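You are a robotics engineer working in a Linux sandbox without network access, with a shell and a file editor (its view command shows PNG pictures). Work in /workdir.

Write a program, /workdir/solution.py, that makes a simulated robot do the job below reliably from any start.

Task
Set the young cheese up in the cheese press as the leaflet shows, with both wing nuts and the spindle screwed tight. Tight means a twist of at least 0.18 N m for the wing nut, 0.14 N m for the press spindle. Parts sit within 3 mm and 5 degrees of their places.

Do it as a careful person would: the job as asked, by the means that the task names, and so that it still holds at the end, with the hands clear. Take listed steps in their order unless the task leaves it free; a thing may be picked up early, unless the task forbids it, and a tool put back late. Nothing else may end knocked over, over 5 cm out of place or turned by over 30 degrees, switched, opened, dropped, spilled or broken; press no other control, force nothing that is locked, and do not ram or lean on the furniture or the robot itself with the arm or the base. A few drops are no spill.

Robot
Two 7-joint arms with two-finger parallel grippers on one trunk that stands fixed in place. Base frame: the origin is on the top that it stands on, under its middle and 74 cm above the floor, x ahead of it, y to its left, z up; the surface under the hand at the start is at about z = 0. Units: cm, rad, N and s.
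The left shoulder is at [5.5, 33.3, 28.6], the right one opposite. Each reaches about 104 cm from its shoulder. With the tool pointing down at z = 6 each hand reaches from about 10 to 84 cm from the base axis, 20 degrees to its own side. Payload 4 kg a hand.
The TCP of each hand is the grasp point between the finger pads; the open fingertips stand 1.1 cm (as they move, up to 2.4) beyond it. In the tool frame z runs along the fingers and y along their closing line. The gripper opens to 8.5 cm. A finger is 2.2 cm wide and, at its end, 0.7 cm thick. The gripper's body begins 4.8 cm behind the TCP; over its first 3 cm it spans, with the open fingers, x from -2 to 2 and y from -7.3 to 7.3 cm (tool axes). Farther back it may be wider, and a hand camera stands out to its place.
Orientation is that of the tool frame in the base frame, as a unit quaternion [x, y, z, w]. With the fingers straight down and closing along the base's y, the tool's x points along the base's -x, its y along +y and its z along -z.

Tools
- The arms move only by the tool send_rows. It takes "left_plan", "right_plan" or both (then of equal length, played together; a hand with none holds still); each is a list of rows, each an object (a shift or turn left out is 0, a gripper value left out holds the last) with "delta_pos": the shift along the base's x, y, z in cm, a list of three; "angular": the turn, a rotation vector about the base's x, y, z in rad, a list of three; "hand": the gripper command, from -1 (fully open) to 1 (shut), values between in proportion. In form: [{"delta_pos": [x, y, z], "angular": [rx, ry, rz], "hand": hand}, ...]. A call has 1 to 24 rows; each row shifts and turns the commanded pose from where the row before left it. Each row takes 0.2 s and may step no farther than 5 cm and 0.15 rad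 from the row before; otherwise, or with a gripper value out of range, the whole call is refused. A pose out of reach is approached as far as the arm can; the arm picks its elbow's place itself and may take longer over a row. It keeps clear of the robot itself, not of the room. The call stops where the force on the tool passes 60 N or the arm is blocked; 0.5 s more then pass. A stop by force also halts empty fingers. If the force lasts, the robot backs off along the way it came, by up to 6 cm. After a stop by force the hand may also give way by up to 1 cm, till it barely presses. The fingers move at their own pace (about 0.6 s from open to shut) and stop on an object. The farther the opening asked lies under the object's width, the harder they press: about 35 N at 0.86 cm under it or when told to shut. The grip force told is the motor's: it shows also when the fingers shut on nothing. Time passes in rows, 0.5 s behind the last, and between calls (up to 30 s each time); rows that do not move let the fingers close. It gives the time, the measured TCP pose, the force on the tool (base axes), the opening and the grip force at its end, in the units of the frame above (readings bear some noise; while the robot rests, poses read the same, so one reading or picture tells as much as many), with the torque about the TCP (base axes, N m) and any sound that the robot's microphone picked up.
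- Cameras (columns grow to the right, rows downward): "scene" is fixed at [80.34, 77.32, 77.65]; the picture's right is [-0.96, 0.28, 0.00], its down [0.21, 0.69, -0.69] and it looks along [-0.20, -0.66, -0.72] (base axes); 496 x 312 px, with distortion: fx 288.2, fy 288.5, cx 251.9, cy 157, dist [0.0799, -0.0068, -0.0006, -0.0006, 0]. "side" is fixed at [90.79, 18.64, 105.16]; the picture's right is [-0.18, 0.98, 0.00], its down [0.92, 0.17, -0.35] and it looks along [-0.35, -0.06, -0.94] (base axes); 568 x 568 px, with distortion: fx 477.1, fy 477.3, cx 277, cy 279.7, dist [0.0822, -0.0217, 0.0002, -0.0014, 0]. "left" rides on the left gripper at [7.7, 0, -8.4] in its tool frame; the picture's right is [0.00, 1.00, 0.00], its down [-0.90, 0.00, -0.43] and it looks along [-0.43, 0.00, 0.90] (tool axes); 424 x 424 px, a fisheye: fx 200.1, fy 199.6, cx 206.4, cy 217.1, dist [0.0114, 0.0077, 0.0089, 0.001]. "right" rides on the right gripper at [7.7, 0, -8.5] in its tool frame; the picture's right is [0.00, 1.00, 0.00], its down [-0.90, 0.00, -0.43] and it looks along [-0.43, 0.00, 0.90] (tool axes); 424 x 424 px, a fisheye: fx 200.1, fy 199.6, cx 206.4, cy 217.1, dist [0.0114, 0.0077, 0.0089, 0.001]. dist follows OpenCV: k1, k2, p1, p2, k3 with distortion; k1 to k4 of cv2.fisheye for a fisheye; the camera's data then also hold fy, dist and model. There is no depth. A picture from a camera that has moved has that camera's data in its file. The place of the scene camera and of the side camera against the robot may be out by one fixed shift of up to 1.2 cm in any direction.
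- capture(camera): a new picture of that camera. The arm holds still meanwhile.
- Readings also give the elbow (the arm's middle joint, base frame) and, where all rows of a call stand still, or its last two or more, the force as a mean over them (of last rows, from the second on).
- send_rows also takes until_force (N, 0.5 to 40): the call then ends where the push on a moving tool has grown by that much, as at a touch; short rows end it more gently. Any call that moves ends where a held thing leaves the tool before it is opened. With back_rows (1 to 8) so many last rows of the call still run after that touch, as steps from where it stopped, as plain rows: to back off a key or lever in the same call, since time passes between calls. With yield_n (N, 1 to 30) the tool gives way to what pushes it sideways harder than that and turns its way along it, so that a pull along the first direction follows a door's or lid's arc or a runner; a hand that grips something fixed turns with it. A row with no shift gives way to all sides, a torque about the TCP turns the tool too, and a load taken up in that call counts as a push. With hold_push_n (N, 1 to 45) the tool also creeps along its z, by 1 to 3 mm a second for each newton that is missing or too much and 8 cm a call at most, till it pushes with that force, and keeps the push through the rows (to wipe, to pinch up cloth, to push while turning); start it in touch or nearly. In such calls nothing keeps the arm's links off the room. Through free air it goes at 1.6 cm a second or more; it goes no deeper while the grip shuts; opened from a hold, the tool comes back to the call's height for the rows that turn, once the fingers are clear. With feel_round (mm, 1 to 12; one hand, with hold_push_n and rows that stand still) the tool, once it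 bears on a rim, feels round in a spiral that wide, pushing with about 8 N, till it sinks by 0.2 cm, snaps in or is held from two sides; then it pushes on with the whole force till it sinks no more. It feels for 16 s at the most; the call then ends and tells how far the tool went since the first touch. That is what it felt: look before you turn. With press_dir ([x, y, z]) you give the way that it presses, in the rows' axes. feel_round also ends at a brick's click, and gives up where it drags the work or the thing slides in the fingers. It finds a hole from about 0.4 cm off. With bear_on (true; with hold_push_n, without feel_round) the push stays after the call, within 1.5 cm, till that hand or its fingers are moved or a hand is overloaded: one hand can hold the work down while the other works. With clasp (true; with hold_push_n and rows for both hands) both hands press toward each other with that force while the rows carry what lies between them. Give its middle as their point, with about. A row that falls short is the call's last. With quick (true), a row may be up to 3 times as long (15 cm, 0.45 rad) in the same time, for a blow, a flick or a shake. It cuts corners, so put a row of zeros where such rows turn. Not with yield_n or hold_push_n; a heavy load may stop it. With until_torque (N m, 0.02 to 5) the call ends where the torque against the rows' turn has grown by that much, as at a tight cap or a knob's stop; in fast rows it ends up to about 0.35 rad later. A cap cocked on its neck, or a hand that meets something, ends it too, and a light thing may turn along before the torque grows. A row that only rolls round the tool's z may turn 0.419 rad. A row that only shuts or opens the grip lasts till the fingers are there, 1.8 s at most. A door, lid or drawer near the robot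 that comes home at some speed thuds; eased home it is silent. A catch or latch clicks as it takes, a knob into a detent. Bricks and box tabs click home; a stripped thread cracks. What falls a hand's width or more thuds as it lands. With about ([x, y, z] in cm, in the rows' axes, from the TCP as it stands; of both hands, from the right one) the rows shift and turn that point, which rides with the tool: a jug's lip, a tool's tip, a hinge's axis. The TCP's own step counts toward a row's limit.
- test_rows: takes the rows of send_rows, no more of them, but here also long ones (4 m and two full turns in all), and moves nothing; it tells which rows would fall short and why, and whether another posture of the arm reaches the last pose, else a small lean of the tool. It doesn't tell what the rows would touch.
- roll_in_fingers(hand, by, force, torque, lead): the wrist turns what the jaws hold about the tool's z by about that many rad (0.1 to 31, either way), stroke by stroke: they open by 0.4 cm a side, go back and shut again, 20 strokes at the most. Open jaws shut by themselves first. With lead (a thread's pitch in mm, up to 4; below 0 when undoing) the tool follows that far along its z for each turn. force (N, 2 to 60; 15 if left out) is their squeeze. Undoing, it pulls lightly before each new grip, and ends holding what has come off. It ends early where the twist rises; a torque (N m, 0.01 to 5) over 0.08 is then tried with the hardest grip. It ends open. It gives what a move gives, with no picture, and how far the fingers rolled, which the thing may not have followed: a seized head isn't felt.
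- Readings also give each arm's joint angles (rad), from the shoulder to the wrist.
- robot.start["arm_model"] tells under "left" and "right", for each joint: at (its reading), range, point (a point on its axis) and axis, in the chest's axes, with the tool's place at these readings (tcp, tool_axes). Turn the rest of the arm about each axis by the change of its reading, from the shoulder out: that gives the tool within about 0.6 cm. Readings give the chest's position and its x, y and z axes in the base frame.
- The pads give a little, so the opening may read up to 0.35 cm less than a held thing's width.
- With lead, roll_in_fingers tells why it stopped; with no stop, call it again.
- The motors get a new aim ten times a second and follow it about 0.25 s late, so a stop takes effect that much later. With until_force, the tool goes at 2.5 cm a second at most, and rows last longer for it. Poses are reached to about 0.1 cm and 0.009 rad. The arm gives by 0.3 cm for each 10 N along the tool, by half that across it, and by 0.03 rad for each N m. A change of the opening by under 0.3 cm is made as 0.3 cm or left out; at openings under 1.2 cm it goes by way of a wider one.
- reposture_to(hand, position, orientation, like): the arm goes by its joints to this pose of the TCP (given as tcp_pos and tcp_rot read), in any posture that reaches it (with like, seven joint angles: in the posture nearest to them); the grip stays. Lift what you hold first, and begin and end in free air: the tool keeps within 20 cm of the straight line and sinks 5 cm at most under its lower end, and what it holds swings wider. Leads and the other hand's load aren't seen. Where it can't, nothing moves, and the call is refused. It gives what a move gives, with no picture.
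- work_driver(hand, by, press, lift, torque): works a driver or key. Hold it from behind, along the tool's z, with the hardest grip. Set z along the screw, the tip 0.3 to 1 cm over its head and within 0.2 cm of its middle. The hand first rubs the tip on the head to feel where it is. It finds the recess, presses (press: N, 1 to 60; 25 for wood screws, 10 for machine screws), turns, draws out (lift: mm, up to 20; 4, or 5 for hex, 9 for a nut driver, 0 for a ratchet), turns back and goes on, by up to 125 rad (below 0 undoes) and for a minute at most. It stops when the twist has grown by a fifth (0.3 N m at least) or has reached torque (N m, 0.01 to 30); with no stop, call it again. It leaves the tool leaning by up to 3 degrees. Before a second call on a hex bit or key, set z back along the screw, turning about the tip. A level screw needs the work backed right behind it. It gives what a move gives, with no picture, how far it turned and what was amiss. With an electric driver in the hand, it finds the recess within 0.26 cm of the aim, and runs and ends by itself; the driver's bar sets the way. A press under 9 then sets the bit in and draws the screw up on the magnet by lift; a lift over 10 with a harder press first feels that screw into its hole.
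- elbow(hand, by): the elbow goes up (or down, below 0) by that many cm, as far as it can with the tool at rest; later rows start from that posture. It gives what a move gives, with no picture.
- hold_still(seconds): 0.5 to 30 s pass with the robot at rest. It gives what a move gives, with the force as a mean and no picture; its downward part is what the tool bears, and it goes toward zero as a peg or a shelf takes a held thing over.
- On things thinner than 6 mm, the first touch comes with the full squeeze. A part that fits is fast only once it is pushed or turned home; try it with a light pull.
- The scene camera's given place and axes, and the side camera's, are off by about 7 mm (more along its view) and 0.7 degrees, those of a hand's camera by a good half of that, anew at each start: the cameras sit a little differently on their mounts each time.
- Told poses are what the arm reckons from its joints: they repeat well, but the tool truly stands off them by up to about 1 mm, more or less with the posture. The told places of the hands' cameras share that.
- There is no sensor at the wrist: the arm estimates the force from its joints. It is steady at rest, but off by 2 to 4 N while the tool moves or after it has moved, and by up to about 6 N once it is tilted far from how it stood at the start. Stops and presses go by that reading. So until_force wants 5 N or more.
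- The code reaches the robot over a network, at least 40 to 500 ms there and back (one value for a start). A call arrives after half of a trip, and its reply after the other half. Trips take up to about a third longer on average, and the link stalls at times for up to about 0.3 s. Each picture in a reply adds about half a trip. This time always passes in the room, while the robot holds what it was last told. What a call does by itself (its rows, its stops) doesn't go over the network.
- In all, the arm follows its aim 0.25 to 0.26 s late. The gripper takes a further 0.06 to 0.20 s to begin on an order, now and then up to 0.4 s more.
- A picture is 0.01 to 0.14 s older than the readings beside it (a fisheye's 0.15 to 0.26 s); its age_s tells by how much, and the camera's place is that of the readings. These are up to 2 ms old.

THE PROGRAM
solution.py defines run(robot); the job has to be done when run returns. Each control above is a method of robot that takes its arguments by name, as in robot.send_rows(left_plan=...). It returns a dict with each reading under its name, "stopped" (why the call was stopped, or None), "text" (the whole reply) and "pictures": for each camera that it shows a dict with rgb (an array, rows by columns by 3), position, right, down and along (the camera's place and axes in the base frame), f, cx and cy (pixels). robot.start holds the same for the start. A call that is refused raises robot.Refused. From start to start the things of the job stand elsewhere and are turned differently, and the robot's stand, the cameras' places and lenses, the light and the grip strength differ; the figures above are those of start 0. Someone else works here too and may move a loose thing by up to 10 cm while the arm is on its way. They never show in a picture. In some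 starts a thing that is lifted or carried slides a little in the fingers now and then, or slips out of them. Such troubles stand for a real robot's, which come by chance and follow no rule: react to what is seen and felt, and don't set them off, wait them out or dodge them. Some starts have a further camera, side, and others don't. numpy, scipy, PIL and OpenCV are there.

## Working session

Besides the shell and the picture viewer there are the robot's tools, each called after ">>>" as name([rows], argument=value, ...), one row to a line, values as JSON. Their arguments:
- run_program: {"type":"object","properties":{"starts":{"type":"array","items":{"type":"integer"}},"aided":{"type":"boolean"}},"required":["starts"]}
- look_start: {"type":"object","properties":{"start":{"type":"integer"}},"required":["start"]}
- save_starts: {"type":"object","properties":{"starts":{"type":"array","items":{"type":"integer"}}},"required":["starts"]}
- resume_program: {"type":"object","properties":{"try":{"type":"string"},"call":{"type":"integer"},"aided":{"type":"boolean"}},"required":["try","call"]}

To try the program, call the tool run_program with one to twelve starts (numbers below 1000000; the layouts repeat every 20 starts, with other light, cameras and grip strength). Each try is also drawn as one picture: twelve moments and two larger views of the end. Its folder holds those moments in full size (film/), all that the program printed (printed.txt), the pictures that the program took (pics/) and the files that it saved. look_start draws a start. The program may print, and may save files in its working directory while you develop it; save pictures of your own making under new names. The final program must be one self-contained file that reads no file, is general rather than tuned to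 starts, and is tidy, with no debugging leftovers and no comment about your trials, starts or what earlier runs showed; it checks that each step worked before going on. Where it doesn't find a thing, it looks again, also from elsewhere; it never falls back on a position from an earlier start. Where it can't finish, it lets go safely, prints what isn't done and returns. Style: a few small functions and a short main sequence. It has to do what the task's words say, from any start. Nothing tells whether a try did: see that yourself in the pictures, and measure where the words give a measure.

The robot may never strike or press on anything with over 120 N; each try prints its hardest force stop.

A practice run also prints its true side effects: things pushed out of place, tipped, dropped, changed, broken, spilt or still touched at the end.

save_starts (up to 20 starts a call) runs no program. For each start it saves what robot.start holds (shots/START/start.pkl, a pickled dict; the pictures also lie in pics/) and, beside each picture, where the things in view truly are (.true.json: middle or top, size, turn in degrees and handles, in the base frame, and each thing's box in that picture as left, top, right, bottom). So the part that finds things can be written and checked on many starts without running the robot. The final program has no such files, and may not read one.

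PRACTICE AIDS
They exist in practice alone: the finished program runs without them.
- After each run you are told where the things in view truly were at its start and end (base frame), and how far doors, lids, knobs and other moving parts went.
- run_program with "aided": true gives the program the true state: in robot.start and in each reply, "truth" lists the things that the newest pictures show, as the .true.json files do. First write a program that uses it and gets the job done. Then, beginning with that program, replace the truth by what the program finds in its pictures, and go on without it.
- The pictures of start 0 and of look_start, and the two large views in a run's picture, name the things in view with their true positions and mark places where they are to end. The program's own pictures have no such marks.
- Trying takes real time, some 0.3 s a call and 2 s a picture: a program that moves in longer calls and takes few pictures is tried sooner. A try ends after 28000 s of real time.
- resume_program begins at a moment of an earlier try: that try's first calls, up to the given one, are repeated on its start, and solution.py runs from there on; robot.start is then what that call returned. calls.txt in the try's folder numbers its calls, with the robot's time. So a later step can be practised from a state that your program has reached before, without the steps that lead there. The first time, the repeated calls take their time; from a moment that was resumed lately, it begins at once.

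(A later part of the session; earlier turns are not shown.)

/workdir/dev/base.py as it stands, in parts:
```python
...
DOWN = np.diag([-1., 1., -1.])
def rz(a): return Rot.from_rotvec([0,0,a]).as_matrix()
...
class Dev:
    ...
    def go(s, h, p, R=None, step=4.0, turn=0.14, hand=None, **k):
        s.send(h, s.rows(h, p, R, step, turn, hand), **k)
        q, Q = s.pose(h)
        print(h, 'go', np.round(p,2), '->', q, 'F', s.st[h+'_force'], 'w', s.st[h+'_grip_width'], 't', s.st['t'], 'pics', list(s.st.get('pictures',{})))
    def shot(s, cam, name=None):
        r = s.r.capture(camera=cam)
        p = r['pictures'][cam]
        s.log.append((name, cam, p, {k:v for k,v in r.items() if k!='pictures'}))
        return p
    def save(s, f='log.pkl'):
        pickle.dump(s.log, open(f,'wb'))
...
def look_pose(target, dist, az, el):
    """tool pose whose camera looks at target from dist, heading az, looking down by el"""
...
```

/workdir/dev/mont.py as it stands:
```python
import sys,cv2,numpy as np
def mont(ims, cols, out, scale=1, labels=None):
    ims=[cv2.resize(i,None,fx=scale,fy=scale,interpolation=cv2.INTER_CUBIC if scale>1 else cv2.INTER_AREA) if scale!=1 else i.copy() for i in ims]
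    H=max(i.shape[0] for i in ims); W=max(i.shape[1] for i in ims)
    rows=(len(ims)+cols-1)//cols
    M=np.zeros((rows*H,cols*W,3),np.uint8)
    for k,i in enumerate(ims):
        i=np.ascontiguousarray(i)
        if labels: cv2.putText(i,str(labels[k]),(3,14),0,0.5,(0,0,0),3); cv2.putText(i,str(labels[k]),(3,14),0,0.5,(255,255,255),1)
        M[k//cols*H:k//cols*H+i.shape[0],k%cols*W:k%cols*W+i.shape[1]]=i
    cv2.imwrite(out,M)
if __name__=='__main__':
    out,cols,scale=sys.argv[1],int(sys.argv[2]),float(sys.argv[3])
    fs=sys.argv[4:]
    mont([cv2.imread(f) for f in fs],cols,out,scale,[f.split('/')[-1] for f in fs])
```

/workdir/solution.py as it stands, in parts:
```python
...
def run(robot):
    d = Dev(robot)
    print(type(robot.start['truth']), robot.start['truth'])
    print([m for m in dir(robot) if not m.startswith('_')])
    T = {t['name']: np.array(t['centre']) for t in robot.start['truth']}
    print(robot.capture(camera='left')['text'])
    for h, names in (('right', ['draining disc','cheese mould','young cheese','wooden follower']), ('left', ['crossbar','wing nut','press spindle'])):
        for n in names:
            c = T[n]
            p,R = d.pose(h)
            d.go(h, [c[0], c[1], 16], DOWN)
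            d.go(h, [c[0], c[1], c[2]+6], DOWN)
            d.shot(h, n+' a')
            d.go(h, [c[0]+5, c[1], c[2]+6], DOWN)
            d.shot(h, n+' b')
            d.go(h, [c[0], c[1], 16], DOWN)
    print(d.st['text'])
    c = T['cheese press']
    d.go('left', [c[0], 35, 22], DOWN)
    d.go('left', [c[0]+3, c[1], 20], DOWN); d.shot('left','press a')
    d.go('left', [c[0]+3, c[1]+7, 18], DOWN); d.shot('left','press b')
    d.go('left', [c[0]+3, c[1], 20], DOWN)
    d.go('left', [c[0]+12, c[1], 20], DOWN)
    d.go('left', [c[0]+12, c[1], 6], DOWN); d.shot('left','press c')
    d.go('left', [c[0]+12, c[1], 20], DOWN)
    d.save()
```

View /workdir/tmp/a.png

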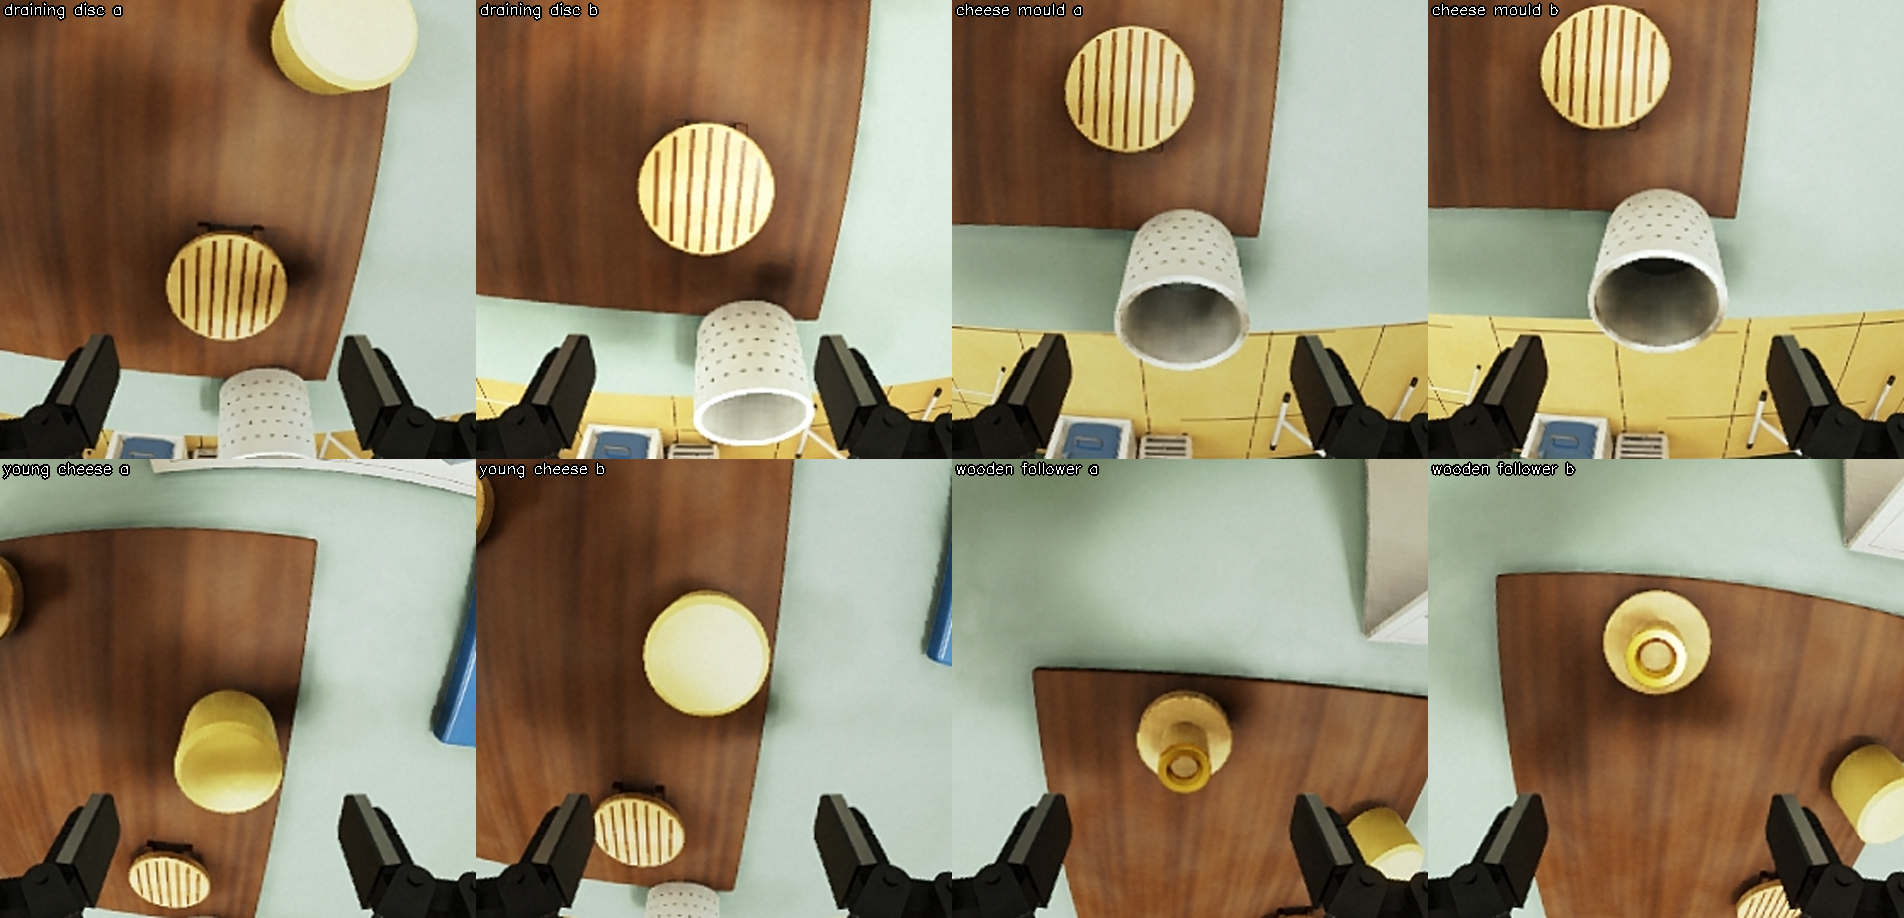

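View /workdir/tmp/b.png

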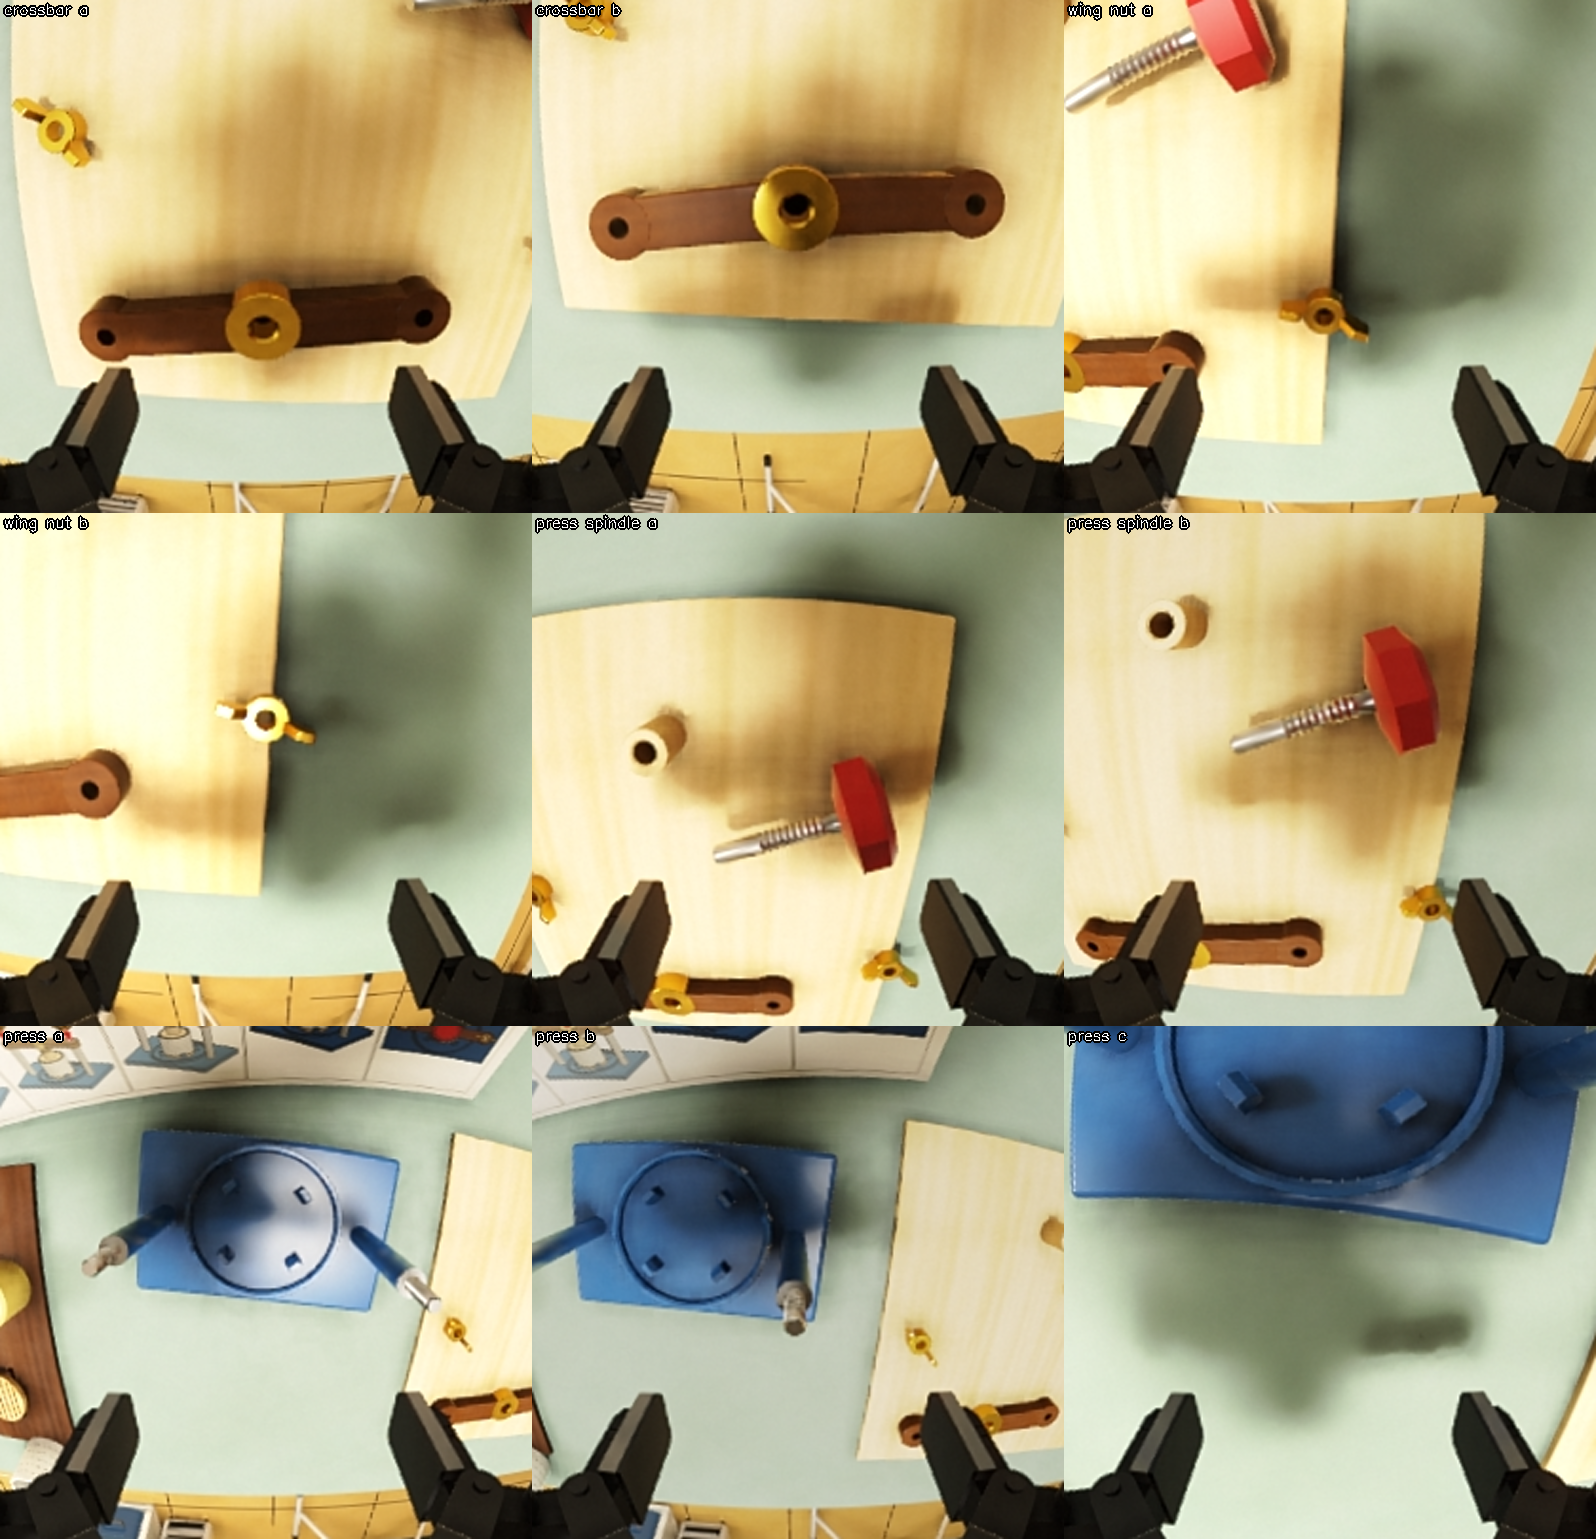

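```bash
cd /workdir; cat > dev/kin.py <<'EOF'
class Kin:
    def __init__(s, start, h):
        m = start['arm_model'][h]
        s.at = np.array(m['at']); s.rng = np.array(m['range']); s.pt = np.array(m['point']) + start['chest position']
        s.ax = np.array(m['axis']); s.ax /= np.linalg.norm(s.ax, axis=1)[:, None]
        s.tcp = np.array(m['tcp']) + start['chest position']; s.R = Rot.from_matrix(np.array(m['tool_axes']).T).as_matrix()
    def fk(s, q):
        R, t = np.eye(3), np.zeros(3); P, A = [], []
        for i in range(7):
            P.append(R @ s.pt[i] + t); A.append(R @ s.ax[i])
            Q = cv2.Rodrigues(s.ax[i]*(q[i]-s.at[i]))[0]
            t = t + R @ (s.pt[i] - Q @ s.pt[i]); R = R @ Q
        return R @ s.tcp + t, R @ s.R, np.array(P), np.array(A)
    def ik(s, p, R, q0, pref=None, it=100):
        q = np.array(q0, float)
        for _ in range(it):
            x, Q, P, A = s.fk(q)
            e = np.r_[(p - x)/30, cv2.Rodrigues(R @ Q.T)[0].ravel()]
            J = np.vstack([np.cross(A, x - P).T/30, A.T])
            Jp = J.T @ np.linalg.inv(J @ J.T + 1e-3*np.eye(6))
            dq = Jp @ e
            if pref is not None: dq += 0.2*(np.eye(7) - Jp @ J) @ (pref - q)
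            q = np.clip(q + dq*min(1, 0.3/np.abs(dq).max()), s.rng[:,0]+0.05, s.rng[:,1]-0.05)
        return q, np.linalg.norm(e[:3])*30, np.linalg.norm(e[3:])
EOF
cat > dev/e2.py <<'EOF'
def run(robot):
    d = Dev(robot)
    K = {h: Kin(robot.start, h) for h in ('left','right')}
    T = {t['name']: np.array(t['centre']) for t in robot.start['truth']}
    def J(h): print('   q', d.st[h+'_joint angles'], d.st[h+'_elbow'])
    def rep(h, p, R):
        pref = np.array([0,0.5,0,1.6,0,1.0,0.])
        q, ep, er = K[h].ik(np.array(p), R, pref, pref)
        print('ik', q.round(2), ep, er)
        try:
            d.st = robot.reposture_to(hand=h, position=list(map(float,p)), orientation=Rot.from_matrix(R).as_quat().tolist(), like=q.tolist())
        except robot.Refused as e:
            print('REFUSED', e); return
        print(d.st['text'][:300]); J(h)
    BACK = rz(np.pi) @ DOWN
    rep('left', [45, 34, 30], BACK)
    rep('right', [48, -33, 30], BACK)
    d.shot('side','side'); d.shot('scene','scene')
    d.shot('left','ov'); d.shot('right','ov')
    c = T['cheese press']
    # studs
    d.go('left', [c[0], c[1], 26], BACK); J('left'); d.shot('left','press')
    for az in (np.pi-0.7, np.pi+0.7):
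        d.go('left', [c[0], c[1], 24], rz(az)@DOWN); J('left'); d.shot('left','press')
    d.go('left', [c[0]+1, c[1], 24], BACK)
    d.go('left', [c[0]+1, c[1], 18], BACK); d.shot('left','press')
    d.go('left', [c[0]+1, c[1], 24], BACK)
    d.go('left', [c[0]+14, c[1], 24], BACK)
    for tgt, dist, el in (([c[0]+.85, c[1]+7, 13], 17, 0.6), ([c[0]+.85, c[1]+7, 13], 15, 0.9), ([c[0], c[1], 3], 22, 0.7)):
        p, R = look_pose(tgt, dist, np.pi+0.5, el)
        print(p)
        d.go('left', p, R); J('left'); d.shot('left','stud')
    d.go('left', [c[0]+14, 30, 24], BACK)
    for h, names in (('left', ['wing nut','press spindle','crossbar']), ('right', ['draining disc','young cheese','wooden follower','cheese mould'])):
        for n in names:
            c = T[n]
            if n == 'wing nut': c = np.array([52.9, 29.5, 1.9])
            d.go(h, [c[0]-4, c[1], 16], BACK)
            for az, el, dist in ((np.pi, 1.5, 13.5), (np.pi+0.8, 0.85, 15), (np.pi-0.8, 0.85, 15)):
                p, R = look_pose(c, dist, az, el)
                p[2] = max(p[2], 7.8 if n in ('cheese mould','press spindle','young cheese','wooden follower') else 5)
                d.go(h, p, R); J(h); d.shot(h, n)
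            d.go(h, [c[0]-4, c[1], 16], BACK)
    d.save()
EOF
cat dev/base.py dev/kin.py dev/e2.py > solution.py
```

```text
(no output)
```

>>> run_program(starts=[0], aided=true)

```text
start 0: the program ran to its end; ended at 138 s after 80 calls; force stops 0; side effects: none; picture: runs/004_start0/film.png
truly, at the start (base frame, cm): cheese press middle [44.3, 12.9, 7.5], turned -97.0 degrees; draining disc middle [60.3, -13.8, 2.0], turned 86.0 degrees; cheese mould middle [69.7, -11.5, 3.3], turned -109.0 degrees; young cheese middle [48.6, -9.5, 3.0], turned -32.0 degrees; wooden follower middle [40.5, -23.0, 2.8], turned 67.0 degrees; crossbar middle [61.4, 37.6, 1.6], turned -86.0 degrees; press spindle middle [47.5, 46.1, 3.3], turned -72.0 degrees; wing nut middle [52.9, 29.5, 1.9], turned 43.0 degrees; wing nut middle [58.3, 52.0, 1.9], turned -108.0 degrees; mould parts board middle [52.4, -19.3, 0.8], turned 86.0 degrees; spindle parts board middle [52.1, 39.6, 1.9], turned 87.0 degrees; cheese press leaflet middle [24.8, 7.6, 13.3], turned 92.0 degrees
truly, at the end (base frame, cm): cheese press middle [44.3, 12.9, 7.5], turned -97.0 degrees; draining disc middle [60.3, -13.8, 2.0], turned 86.0 degrees; cheese mould middle [69.7, -11.5, 3.3], turned -109.0 degrees; young cheese middle [48.6, -9.5, 3.0], turned -32.0 degrees; wooden follower middle [40.5, -23.0, 2.8], turned 67.0 degrees; crossbar middle [61.4, 37.6, 1.6], turned -86.0 degrees; press spindle middle [47.5, 46.1, 3.3], turned -72.0 degrees; wing nut middle [52.9, 29.5, 1.9], turned 43.0 degrees; wing nut middle [58.3, 52.0, 1.9], turned -108.0 degrees; spindle parts board middle [52.1, 39.6, 1.9], turned 87.0 degrees; mould parts board middle [52.4, -19.3, 0.8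], turned 86.0 degrees; cheese press leaflet middle [24.8, 7.6, 13.3], turned 92.0 degrees
truly, parts that move: kitchen door lever turns from 0 (shut) to 40 (open) degrees: -0 at the start, -0 to -0 on the way, -0 at the end
48, 0.923, 0.311, 1.436, 0.265] [41.3, -22.59, 49.01]
right go [ 60.43 -13.94   7.23] -> [ 60.46 -13.91   7.29] F [-1.2, 1.0, -1.5] w 8.51 t 95.3 pics []
   q [0.187, 0.96, -0.056, 1.133, -0.201, 1.201, -0.935] [39.98, -27.19, 52.69]
right go [ 56.3 -13.8  16. ] -> [ 56.26 -13.79  15.96] F [0.2, -1.1, -1.3] w 8.51 t 98.1 pics []
right go [44.6 -9.5 16. ] -> [44.55 -9.53 15.93] F [0.7, 0.8, -1.4] w 8.51 t 99.7 pics []
right go [45.48 -9.5   7.8 ] -> [45.58 -9.48  7.89] F [0.4, -2.0, 0.4] w 8.51 t 101.3 pics []
   q [0.84, 0.552, 0.208, 2.105, 0.529, 0.234, -1.178] [21.22, -16.91, 64.3]
right go [48.73 -9.36  8.23] -> [48.7  -9.39  8.26] F [-1.7, 0.1, -1.6] w 8.51 t 104.1 pics []
   q [0.323, 0.895, -0.426, 1.342, 0.386, 1.265, -0.019] [37.2, -23.2, 55.08]
right go [48.73 -9.64  8.23] -> [48.76 -9.67  8.15] F [-0.8, -0.7, 0.9] w 8.51 t 107.7 pics []
   q [0.232, 0.763, -0.182, 1.564, -0.152, 0.942, -1.079] [34.31, -26.88, 59.11]
right go [44.6 -9.5 16. ] -> [44.58 -9.52 16.08] F [0.5, -0.5, -0.8] w 8.51 t 110.4 pics []
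right go [ 36.5 -23.   16. ] -> [ 36.41 -23.01  15.93] F [1.0, 0.8, -0.8] w 8.51 t 112.0 pics []
right go [ 37.38 -23.     7.8 ] -> [ 37.44 -22.96   7.82] F [-1.6, -1.8, 1.0] w 8.51 t 116.8 pics []
   q [-0.387, 0.88, -1.325, 2.513, 1.679, 1.07, -2.155] [35.29, -46.02, 55.9]
right go [ 40.63 -22.86   8.03] -> [ 40.57 -22.92   8.08] F [-0.4, 0.2, 0.7] w 8.51 t 119.8 pics []
   q [-0.34, 1.134, -1.349, 1.845, 1.038, 1.487, -0.562] [41.29, -46.6, 47.01]
right go [ 40.63 -23.14   8.03] -> [ 40.73 -23.14   8.05] F [-1.3, 0.6, 1.7] w 8.51 t 123.5 pics []
   q [-0.614, 0.976, -1.189, 1.934, 0.757, 1.004, -1.709] [33.7, -53.69, 52.59]
right go [ 36.5 -23.   16. ] -> [ 36.59 -23.04  16.05] F [0.1, 0.3, -2.1] w 8.51 t 126.2 pics []
right go [ 65.7 -11.5  16. ] -> [ 65.69 -11.55  15.9 ] F [-1.9, -1.9, 1.2] w 8.51 t 128.7 pics []
right go [ 66.58 -11.5    7.8 ] -> [ 66.58 -11.49   7.87] F [0.7, -2.7, -1.2] w 8.51 t 130.4 pics []
   q [-0.11, 1.093, -1.058, 1.482, 1.403, 1.031, -1.309] [42.79, -37.9, 48.39]
right go [ 69.83 -11.36   8.53] -> [ 69.4  -11.3    8.35] F [0.2, -0.7, 0.5] w 8.51 t 133.6 pics []
   q [0.372, 1.445, -1.077, 0.023, 1.171, 1.878, 0.351] [45.11, -18.71, 34.41]
right go [ 69.83 -11.64   8.53] -> [ 69.32 -11.4    8.37] F [-0.6, -1.4, -0.2] w 8.51 t 135.1 pics []
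   q [0.367, 1.445, -1.079, 0.021, 1.161, 1.883, 0.283] [45.2, -18.91, 34.41]
right go [ 65.7 -11.5  16. ] -> [ 65.65 -11.51  16.05] F [0.0, -0.2, -0.2] w 8.51 t 137.6 pics []
```

```bash
cd /workdir; head -c 3000 runs/004_start0/printed.txt | cut -c1-170
python3 -c "
import sys; sys.path.insert(0,'dev')
from mont import *
import pickle
L=pickle.load(open('runs/004_start0/log.pkl','rb'))
print(len(L))
mont([L[0][2]['rgb'][:424,:,::-1]]+[l[2]['rgb'][:,:,::-1] for l in L[2:11]],4,'tmp/a.png',0.85,[0]+list(range(2,11)))
mont([l[2]['rgb'][140:290,130:280,::-1] for l in L[11:]],6,'tmp/b.png',2,list(range(11,len(L))))
"
```

```text
ik [-0.03  0.21  0.    1.64 -0.    1.29  0.03] 0.0020827473195412253 2.4520719889971052e-05
t: 8.1
left_tcp_pos: [45.01, 33.99, 29.99]
left_tcp_rot: [1.0, 0.002, 0.0, 0.002]
left_force: [-0.2, -0.4, 0.3]
left_wrist_torque: [0.12, -0.19, -0.03]
left_grip_width: 8.51
left_finger_force: 0.1
left_joint angles: [-0.023, 0.211, 0.01, 1.642, -0.005, 1.29, 0.031]
left_elbow: [14.8, 33.71, 69.71]
r
   q [-0.023, 0.211, 0.01, 1.642, -0.005, 1.29, 0.031] [14.8, 33.71, 69.71]
ik [-0.    0.28 -0.    1.55  0.    1.31  0.  ] 0.002175326562777862 5.766812529512087e-05
t: 16.8
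left_tcp_pos: [45.01, 33.99, 29.99]
left_tcp_rot: [1.0, 0.001, 0.0, 0.002]
left_force: [-0.2, -0.4, 0.3]
left_wrist_torque: [0.13, -0.19, -0.03]
left_grip_width: 8.51
left_finger_force: 0.1
left_joint angles: [-0.023, 0.211, 0.01, 1.642, -0.005, 1.288, 0.031]
left_elbow: [14.8, 33.71, 69.71]
   q [0.03, 0.278, 0.04, 1.553, -0.009, 1.311, 0.009] [17.62, -33.2, 68.99]
left go [44.3 12.9 26. ] -> [44.29 12.94 26.04] F [0.9, 1.6, 0.6] w 8.51 t 21.3 pics []
   q [0.384, 0.346, -0.133, 1.595, 0.049, 1.208, -0.524] [19.3, 28.2, 68.2]
left go [44.3 12.9 24. ] -> [44.3  12.79 23.95] F [0.3, 0.1, 0.2] w 8.51 t 24.4 pics []
   q [0.283, 0.372, -0.274, 1.639, 0.105, 1.141, 0.115] [20.71, 29.29, 67.8]
left go [44.3 12.9 24. ] -> [44.33 12.93 24.06] F [-0.4, -0.6, 0.3] w 8.51 t 27.7 pics []
   q [0.494, 0.36, 0.021, 1.637, -0.01, 1.152, -1.171] [19.3, 26.5, 68.01]
left go [45.3 12.9 24. ] -> [45.24 12.93 24.04] F [-0.4, 0.2, 0.4] w 8.51 t 30.3 pics []
left go [45.3 12.9 18. ] -> [45.3  12.93 17.98] F [0.8, -0.9, 1.0] w 8.51 t 31.5 pics []
left go [45.3 12.9 24. ] -> [45.27 12.85 24.08] F [-0.3, 0.0, -0.8] w 8.51 t 33.1 pics []
left go [58.3 12.9 24. ] -> [58.38 12.96 23.88] F [-1.2, 0.8, 0.8] w 8.51 t 34.7 pics []
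[47.89663094 21.40049132 19.15446077]
left go [47.9  21.4  19.15] -> [47.81 21.37 19.24] F [0.4, -0.4, 2.2] w 8.51 t 36.7 pics []
   q [0.037, 0.712, -0.059, 1.335, -0.25, 1.534, -0.529] [33.51, 32.5, 60.52]
[45.08680996 19.86547912 18.23783719]
left go [45.09 19.87 18.24] -> [45.13 19.87 18.23] F [-0.1, 0.5, 1.9] w 8.51 t 38.6 pics []
   q [0.195, 0.494, -0.026, 1.658, -0.143, 1.162, -0.654] [25.6, 29.72, 65.7]
[49.84976503 15.93185046 12.6572581 ]
left go [49.85 15.93 12.66] -> [49.8  15.95 12.64] F [-0.7, 0.4, 1.3] w 8.51 t 40.7 pics []
   q [0.155, 0.796, -0.066, 1.363, -0.237, 1.325, -0.609] [35.7, 28.91, 58.12]
left go [58.3 30.  24. ] -> [58.37 30.02 23.97] F [-0.6, -1.2, -0.8] w 8.51 t 43.0 pics []
left go [48.9 29.5 16. ] -> [48.79 29.48 15.99] F [1.0, 0.2, 1.0] w 8.51 t 44.5 pics []
left go [49.78 29.5   5.  ] -> [49.85 29.47  5.08] F [0.0, 1.0, -1.1] w 8.51 t 46.4 pics []
   q [0.161, 0.578, 0.079, 2.248, 0.136, -0.052, -0.248] [28.81, 29.78, 63.8]
left go [53.03 29.64  7.13] -> [53.   29.64  7.07] F [-0.5, 0.2, 1.0] w 8.51 t 49.2 pics []
   q [-0.051, 0.789, -0.002, 1.529, -0.211, 1.038, -0.616] [35.81, 35.09, 58.2]
left go [53.03 29.36  7.13] -> [53.01 29.44  7.27] F [1.4, -1.0, 1.
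32
```

View /workdir/tmp/a.png

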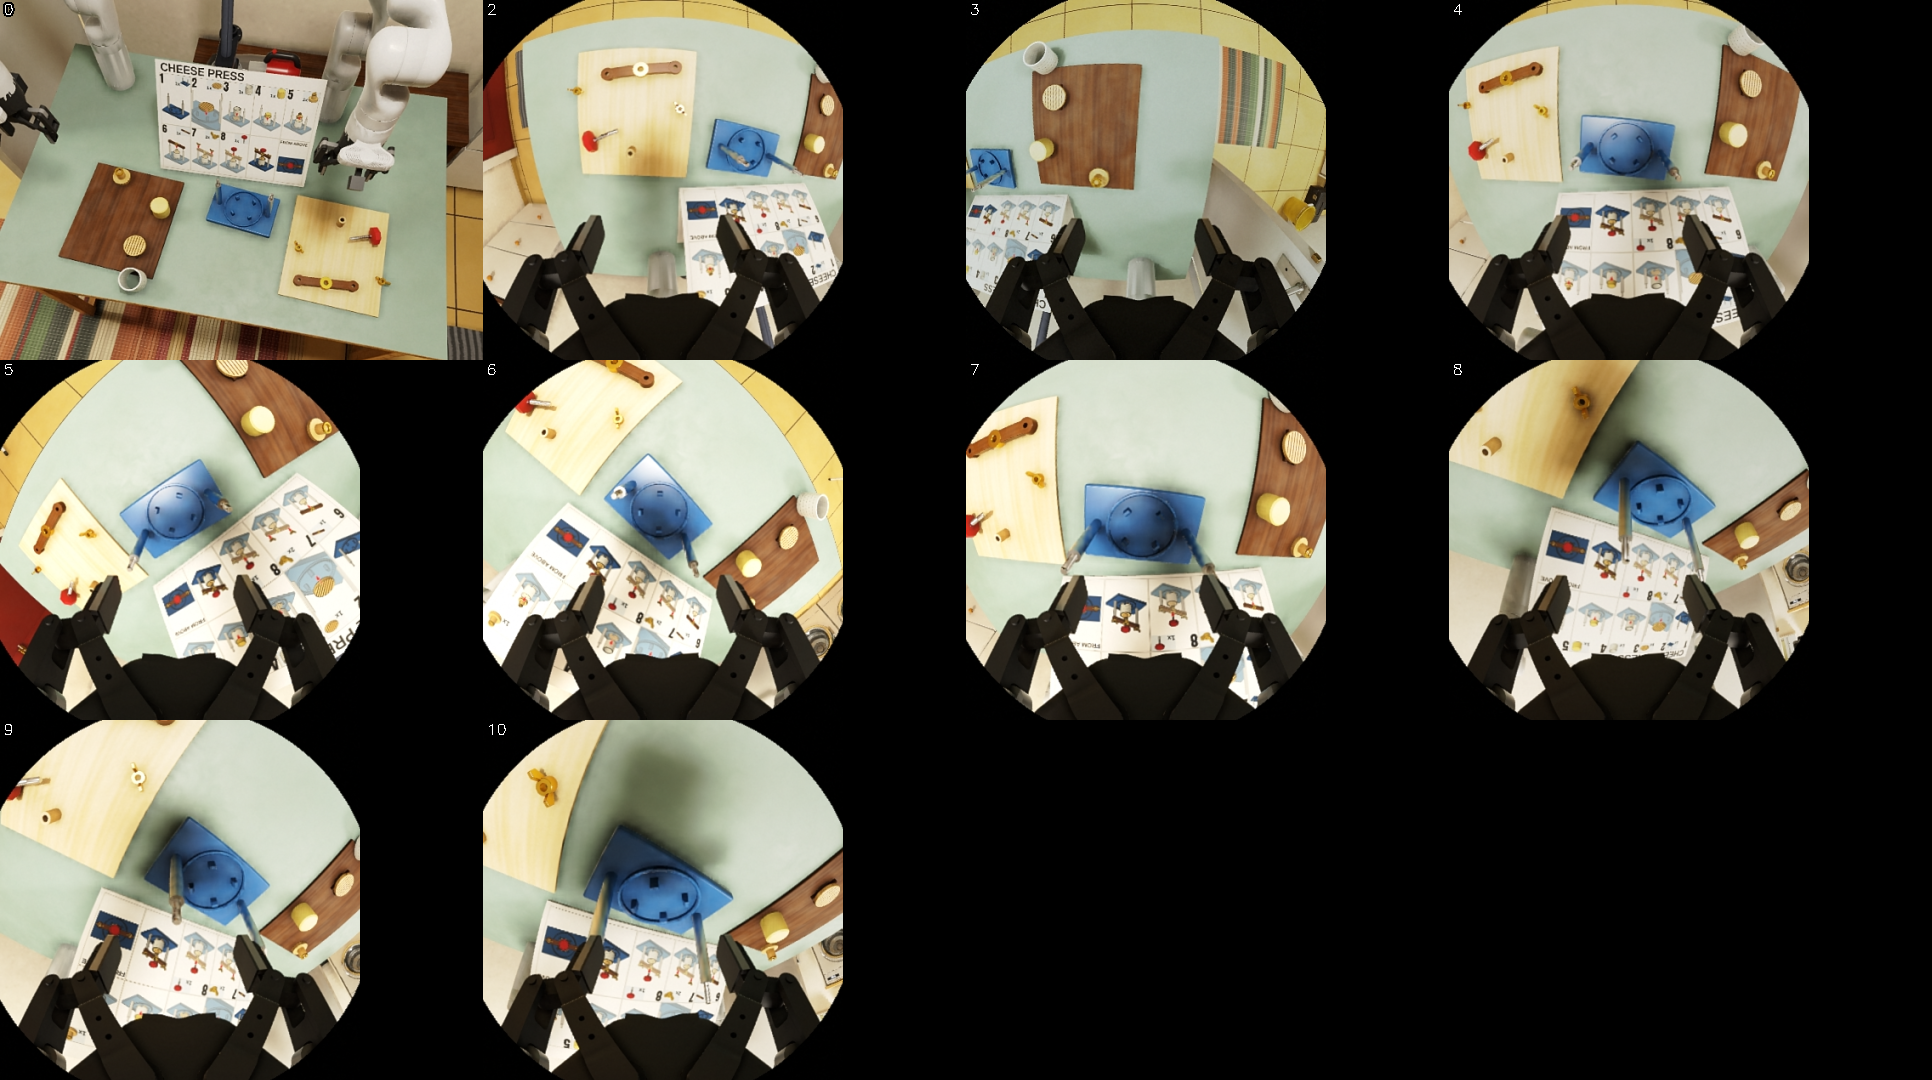

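View /workdir/tmp/b.png

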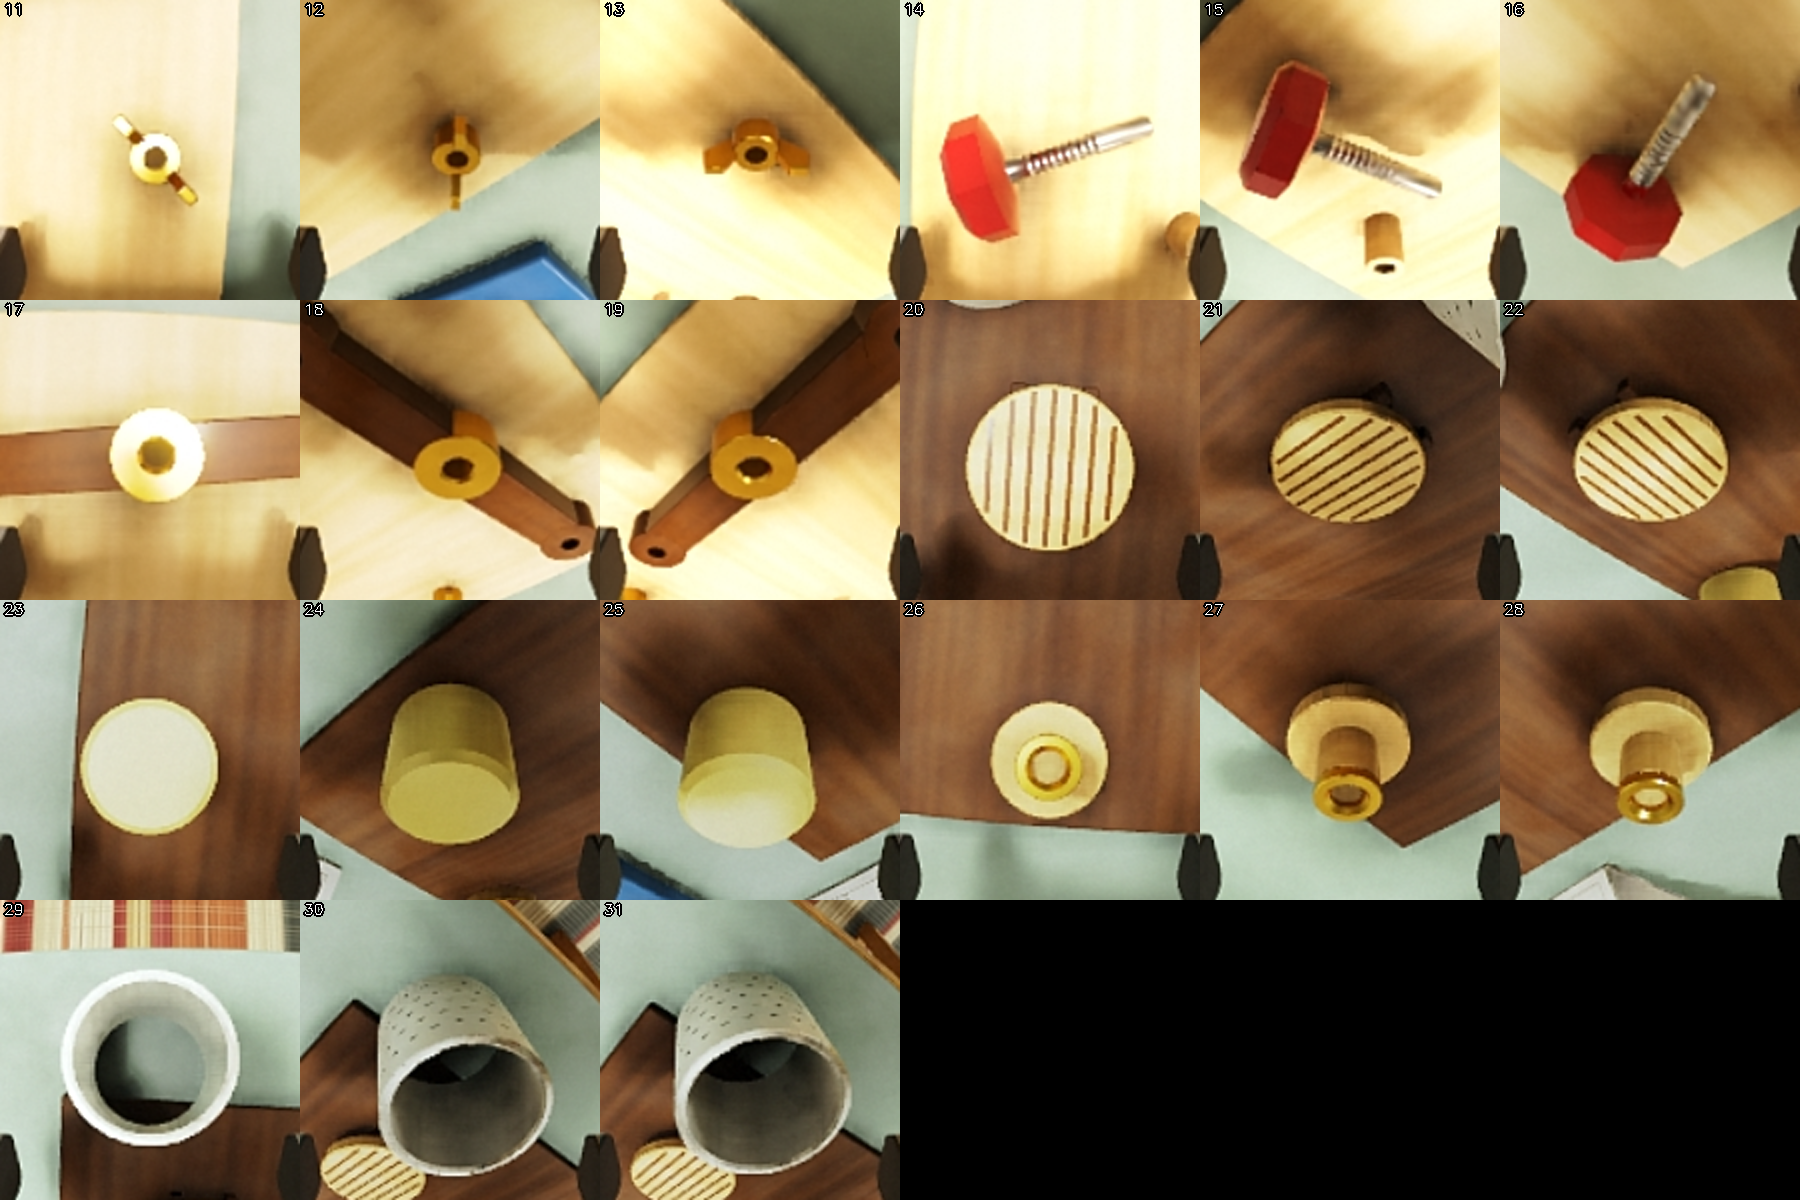

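```bash
cd /workdir; cat > dev/cam.py <<'EOF'
import numpy as np, cv2, pickle
from scipy.spatial.transform import Rotation as Rot
from scipy.optimize import least_squares
def rv(v): return cv2.Rodrigues(np.asarray(v,float))[0]
class Cam:
    def __init__(s, p, e=np.zeros(6)):
        s.p=p; s.rgb=p['rgb']
        R=Rot.from_matrix(np.stack([p['right'],p['down'],p['along']],1)).as_matrix()
        s.R=R@rv(e[3:]); s.t=np.array(p['position'])+R@e[:3]
        s.f=np.array([p['f'],p['fy']]); s.c=np.array([p['cx'],p['cy']]); s.k=np.array(p['dist'])
    def proj(s,X):
        Y=(np.asarray(X,float)-s.t)@s.R
        r=np.hypot(Y[...,0],Y[...,1])+1e-9; th=np.arctan2(r,Y[...,2]); t2=th*th; k=s.k
        d=th*(1+t2*(k[0]+t2*(k[1]+t2*(k[2]+t2*k[3]))))
        return Y[...,:2]*(d/r)[...,None]*s.f+s.c
    def ray(s,uv):
        m=(np.asarray(uv,float)-s.c)/s.f; d=np.linalg.norm(m,axis=-1)+1e-9; th=d.copy(); k=s.k
        for _ in range(8):
            t2=th*th; th=d/(1+t2*(k[0]+t2*(k[1]+t2*(k[2]+t2*k[3]))))
        return np.concatenate([m*(np.sin(th)/d)[...,None],np.cos(th)[...,None]],-1)@s.R.T
def handeye(pics, verbose=True):
    sift=cv2.SIFT_create(contrastThreshold=0.02); F=[]
    for p in pics:
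        g=cv2.cvtColor(p['rgb'],cv2.COLOR_RGB2GRAY)
        m=np.zeros_like(g); cv2.circle(m,(206,217),205,255,-1); m[250:]=0
        k,d=sift.detectAndCompute(g,m); F.append((np.array([x.pt for x in k])-0.25,d))
    M=[]; C=[Cam(p) for p in pics]
    def epi(a,b,ua,ub):
        ra,rb=a.ray(ua),b.ray(ub); t=b.t-a.t; t/=np.linalg.norm(t)
        na,nb=np.cross(t,ra),np.cross(t,rb)
        return 200*(na*rb).sum(1)/np.sqrt((na**2).sum(1)+(nb**2).sum(1))
    for i in range(len(pics)):
        for j in range(i):
            if F[i][1] is None or F[j][1] is None or len(F[j][1])<3 or np.linalg.norm(C[i].t-C[j].t)<2: continue
            m=[a for a,b in cv2.BFMatcher().knnMatch(F[i][1],F[j][1],k=2) if a.distance<0.7*b.distance]
            if len(m)<5: continue
            ua=F[i][0][[a.queryIdx for a in m]]; ub=F[j][0][[a.trainIdx for a in m]]
            ok=np.abs(epi(C[i],C[j],ua,ub))<6
            if ok.sum()>4: M.append((i,j,ua[ok],ub[ok]))
    def res(e):
        C=[Cam(p,e) for p in pics]
        return np.concatenate([epi(C[i],C[j],a,b) for i,j,a,b in M])
    r=least_squares(res,np.zeros(6),loss='cauchy',f_scale=0.4,x_scale=[1,1,1,.03,.03,.03])
    if verbose: print('n',len(r.fun),'med',np.median(np.abs(res(np.zeros(6)))),'->',np.median(np.abs(r.fun)),'t',r.x[:3].round(3),'deg',np.degrees(r.x[3:]).round(2), 'sd',(0.3*np.sqrt(np.diag(np.linalg.inv(r.jac.T@r.jac)))*[1,1,1,57,57,57]).round(3))
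    return r.x
EOF
python3 -c "
import sys; sys.path.insert(0,'dev')
from cam import *
L=pickle.load(open('runs/004_start0/log.pkl','rb')); L3=pickle.load(open('runs/003_start0/log.pkl','rb'))
E={}
for h in ('left','right'):
    handeye([l[2] for l in L if l[1]==h])
    E[h]=handeye([l[2] for l in L+L3 if l[1]==h])
pickle.dump(E,open('tmp/E0.pkl','wb'))
for l in L[2:8]:
    h=l[1]; R=Rot.from_quat(l[3][h+'_tcp_rot']).as_matrix(); c=Cam(l[2])
    print((c.t-l[3][h+'_tcp_pos'])@R, (R.T@c.R).round(4).tolist(), l[3][h+'_tcp_rot'])
"
```

```text
n 504 med 0.3810530140080537 -> 0.2442575002076529 t [-0.078 -0.01  -0.081] deg [ 0.09 -0.12  0.35] sd [0.025 0.066 0.061 0.064 0.045 0.047]
n 861 med 0.4529611962210813 -> 0.3288062880598382 t [-0.086 -0.12  -0.074] deg [-0.05 -0.06  0.25] sd [0.014 0.031 0.041 0.04  0.026 0.032]
n 68 med 0.7575637153470433 -> 0.3847626397417057 t [-0.841 -0.043  0.6  ] deg [0.15 0.16 0.32] sd [0.588 0.383 0.325 0.16  0.151 0.107]
n 179 med 1.0282055862470556 -> 0.7748525331544915 t [-0.06  -0.567  0.54 ] deg [-0.09  0.15  0.13] sd [0.015 0.057 0.074 0.077 0.043 0.059]Traceback (most recent call last):
  File "<string>", line 11, in <module>
    h=l[1]; R=Rot.from_quat(l[3][h+'_tcp_rot']).as_matrix(); c=Cam(l[2])
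                            ~~~~^^^^^^^^^^^^^^
KeyError: 'left_tcp_rot'
```

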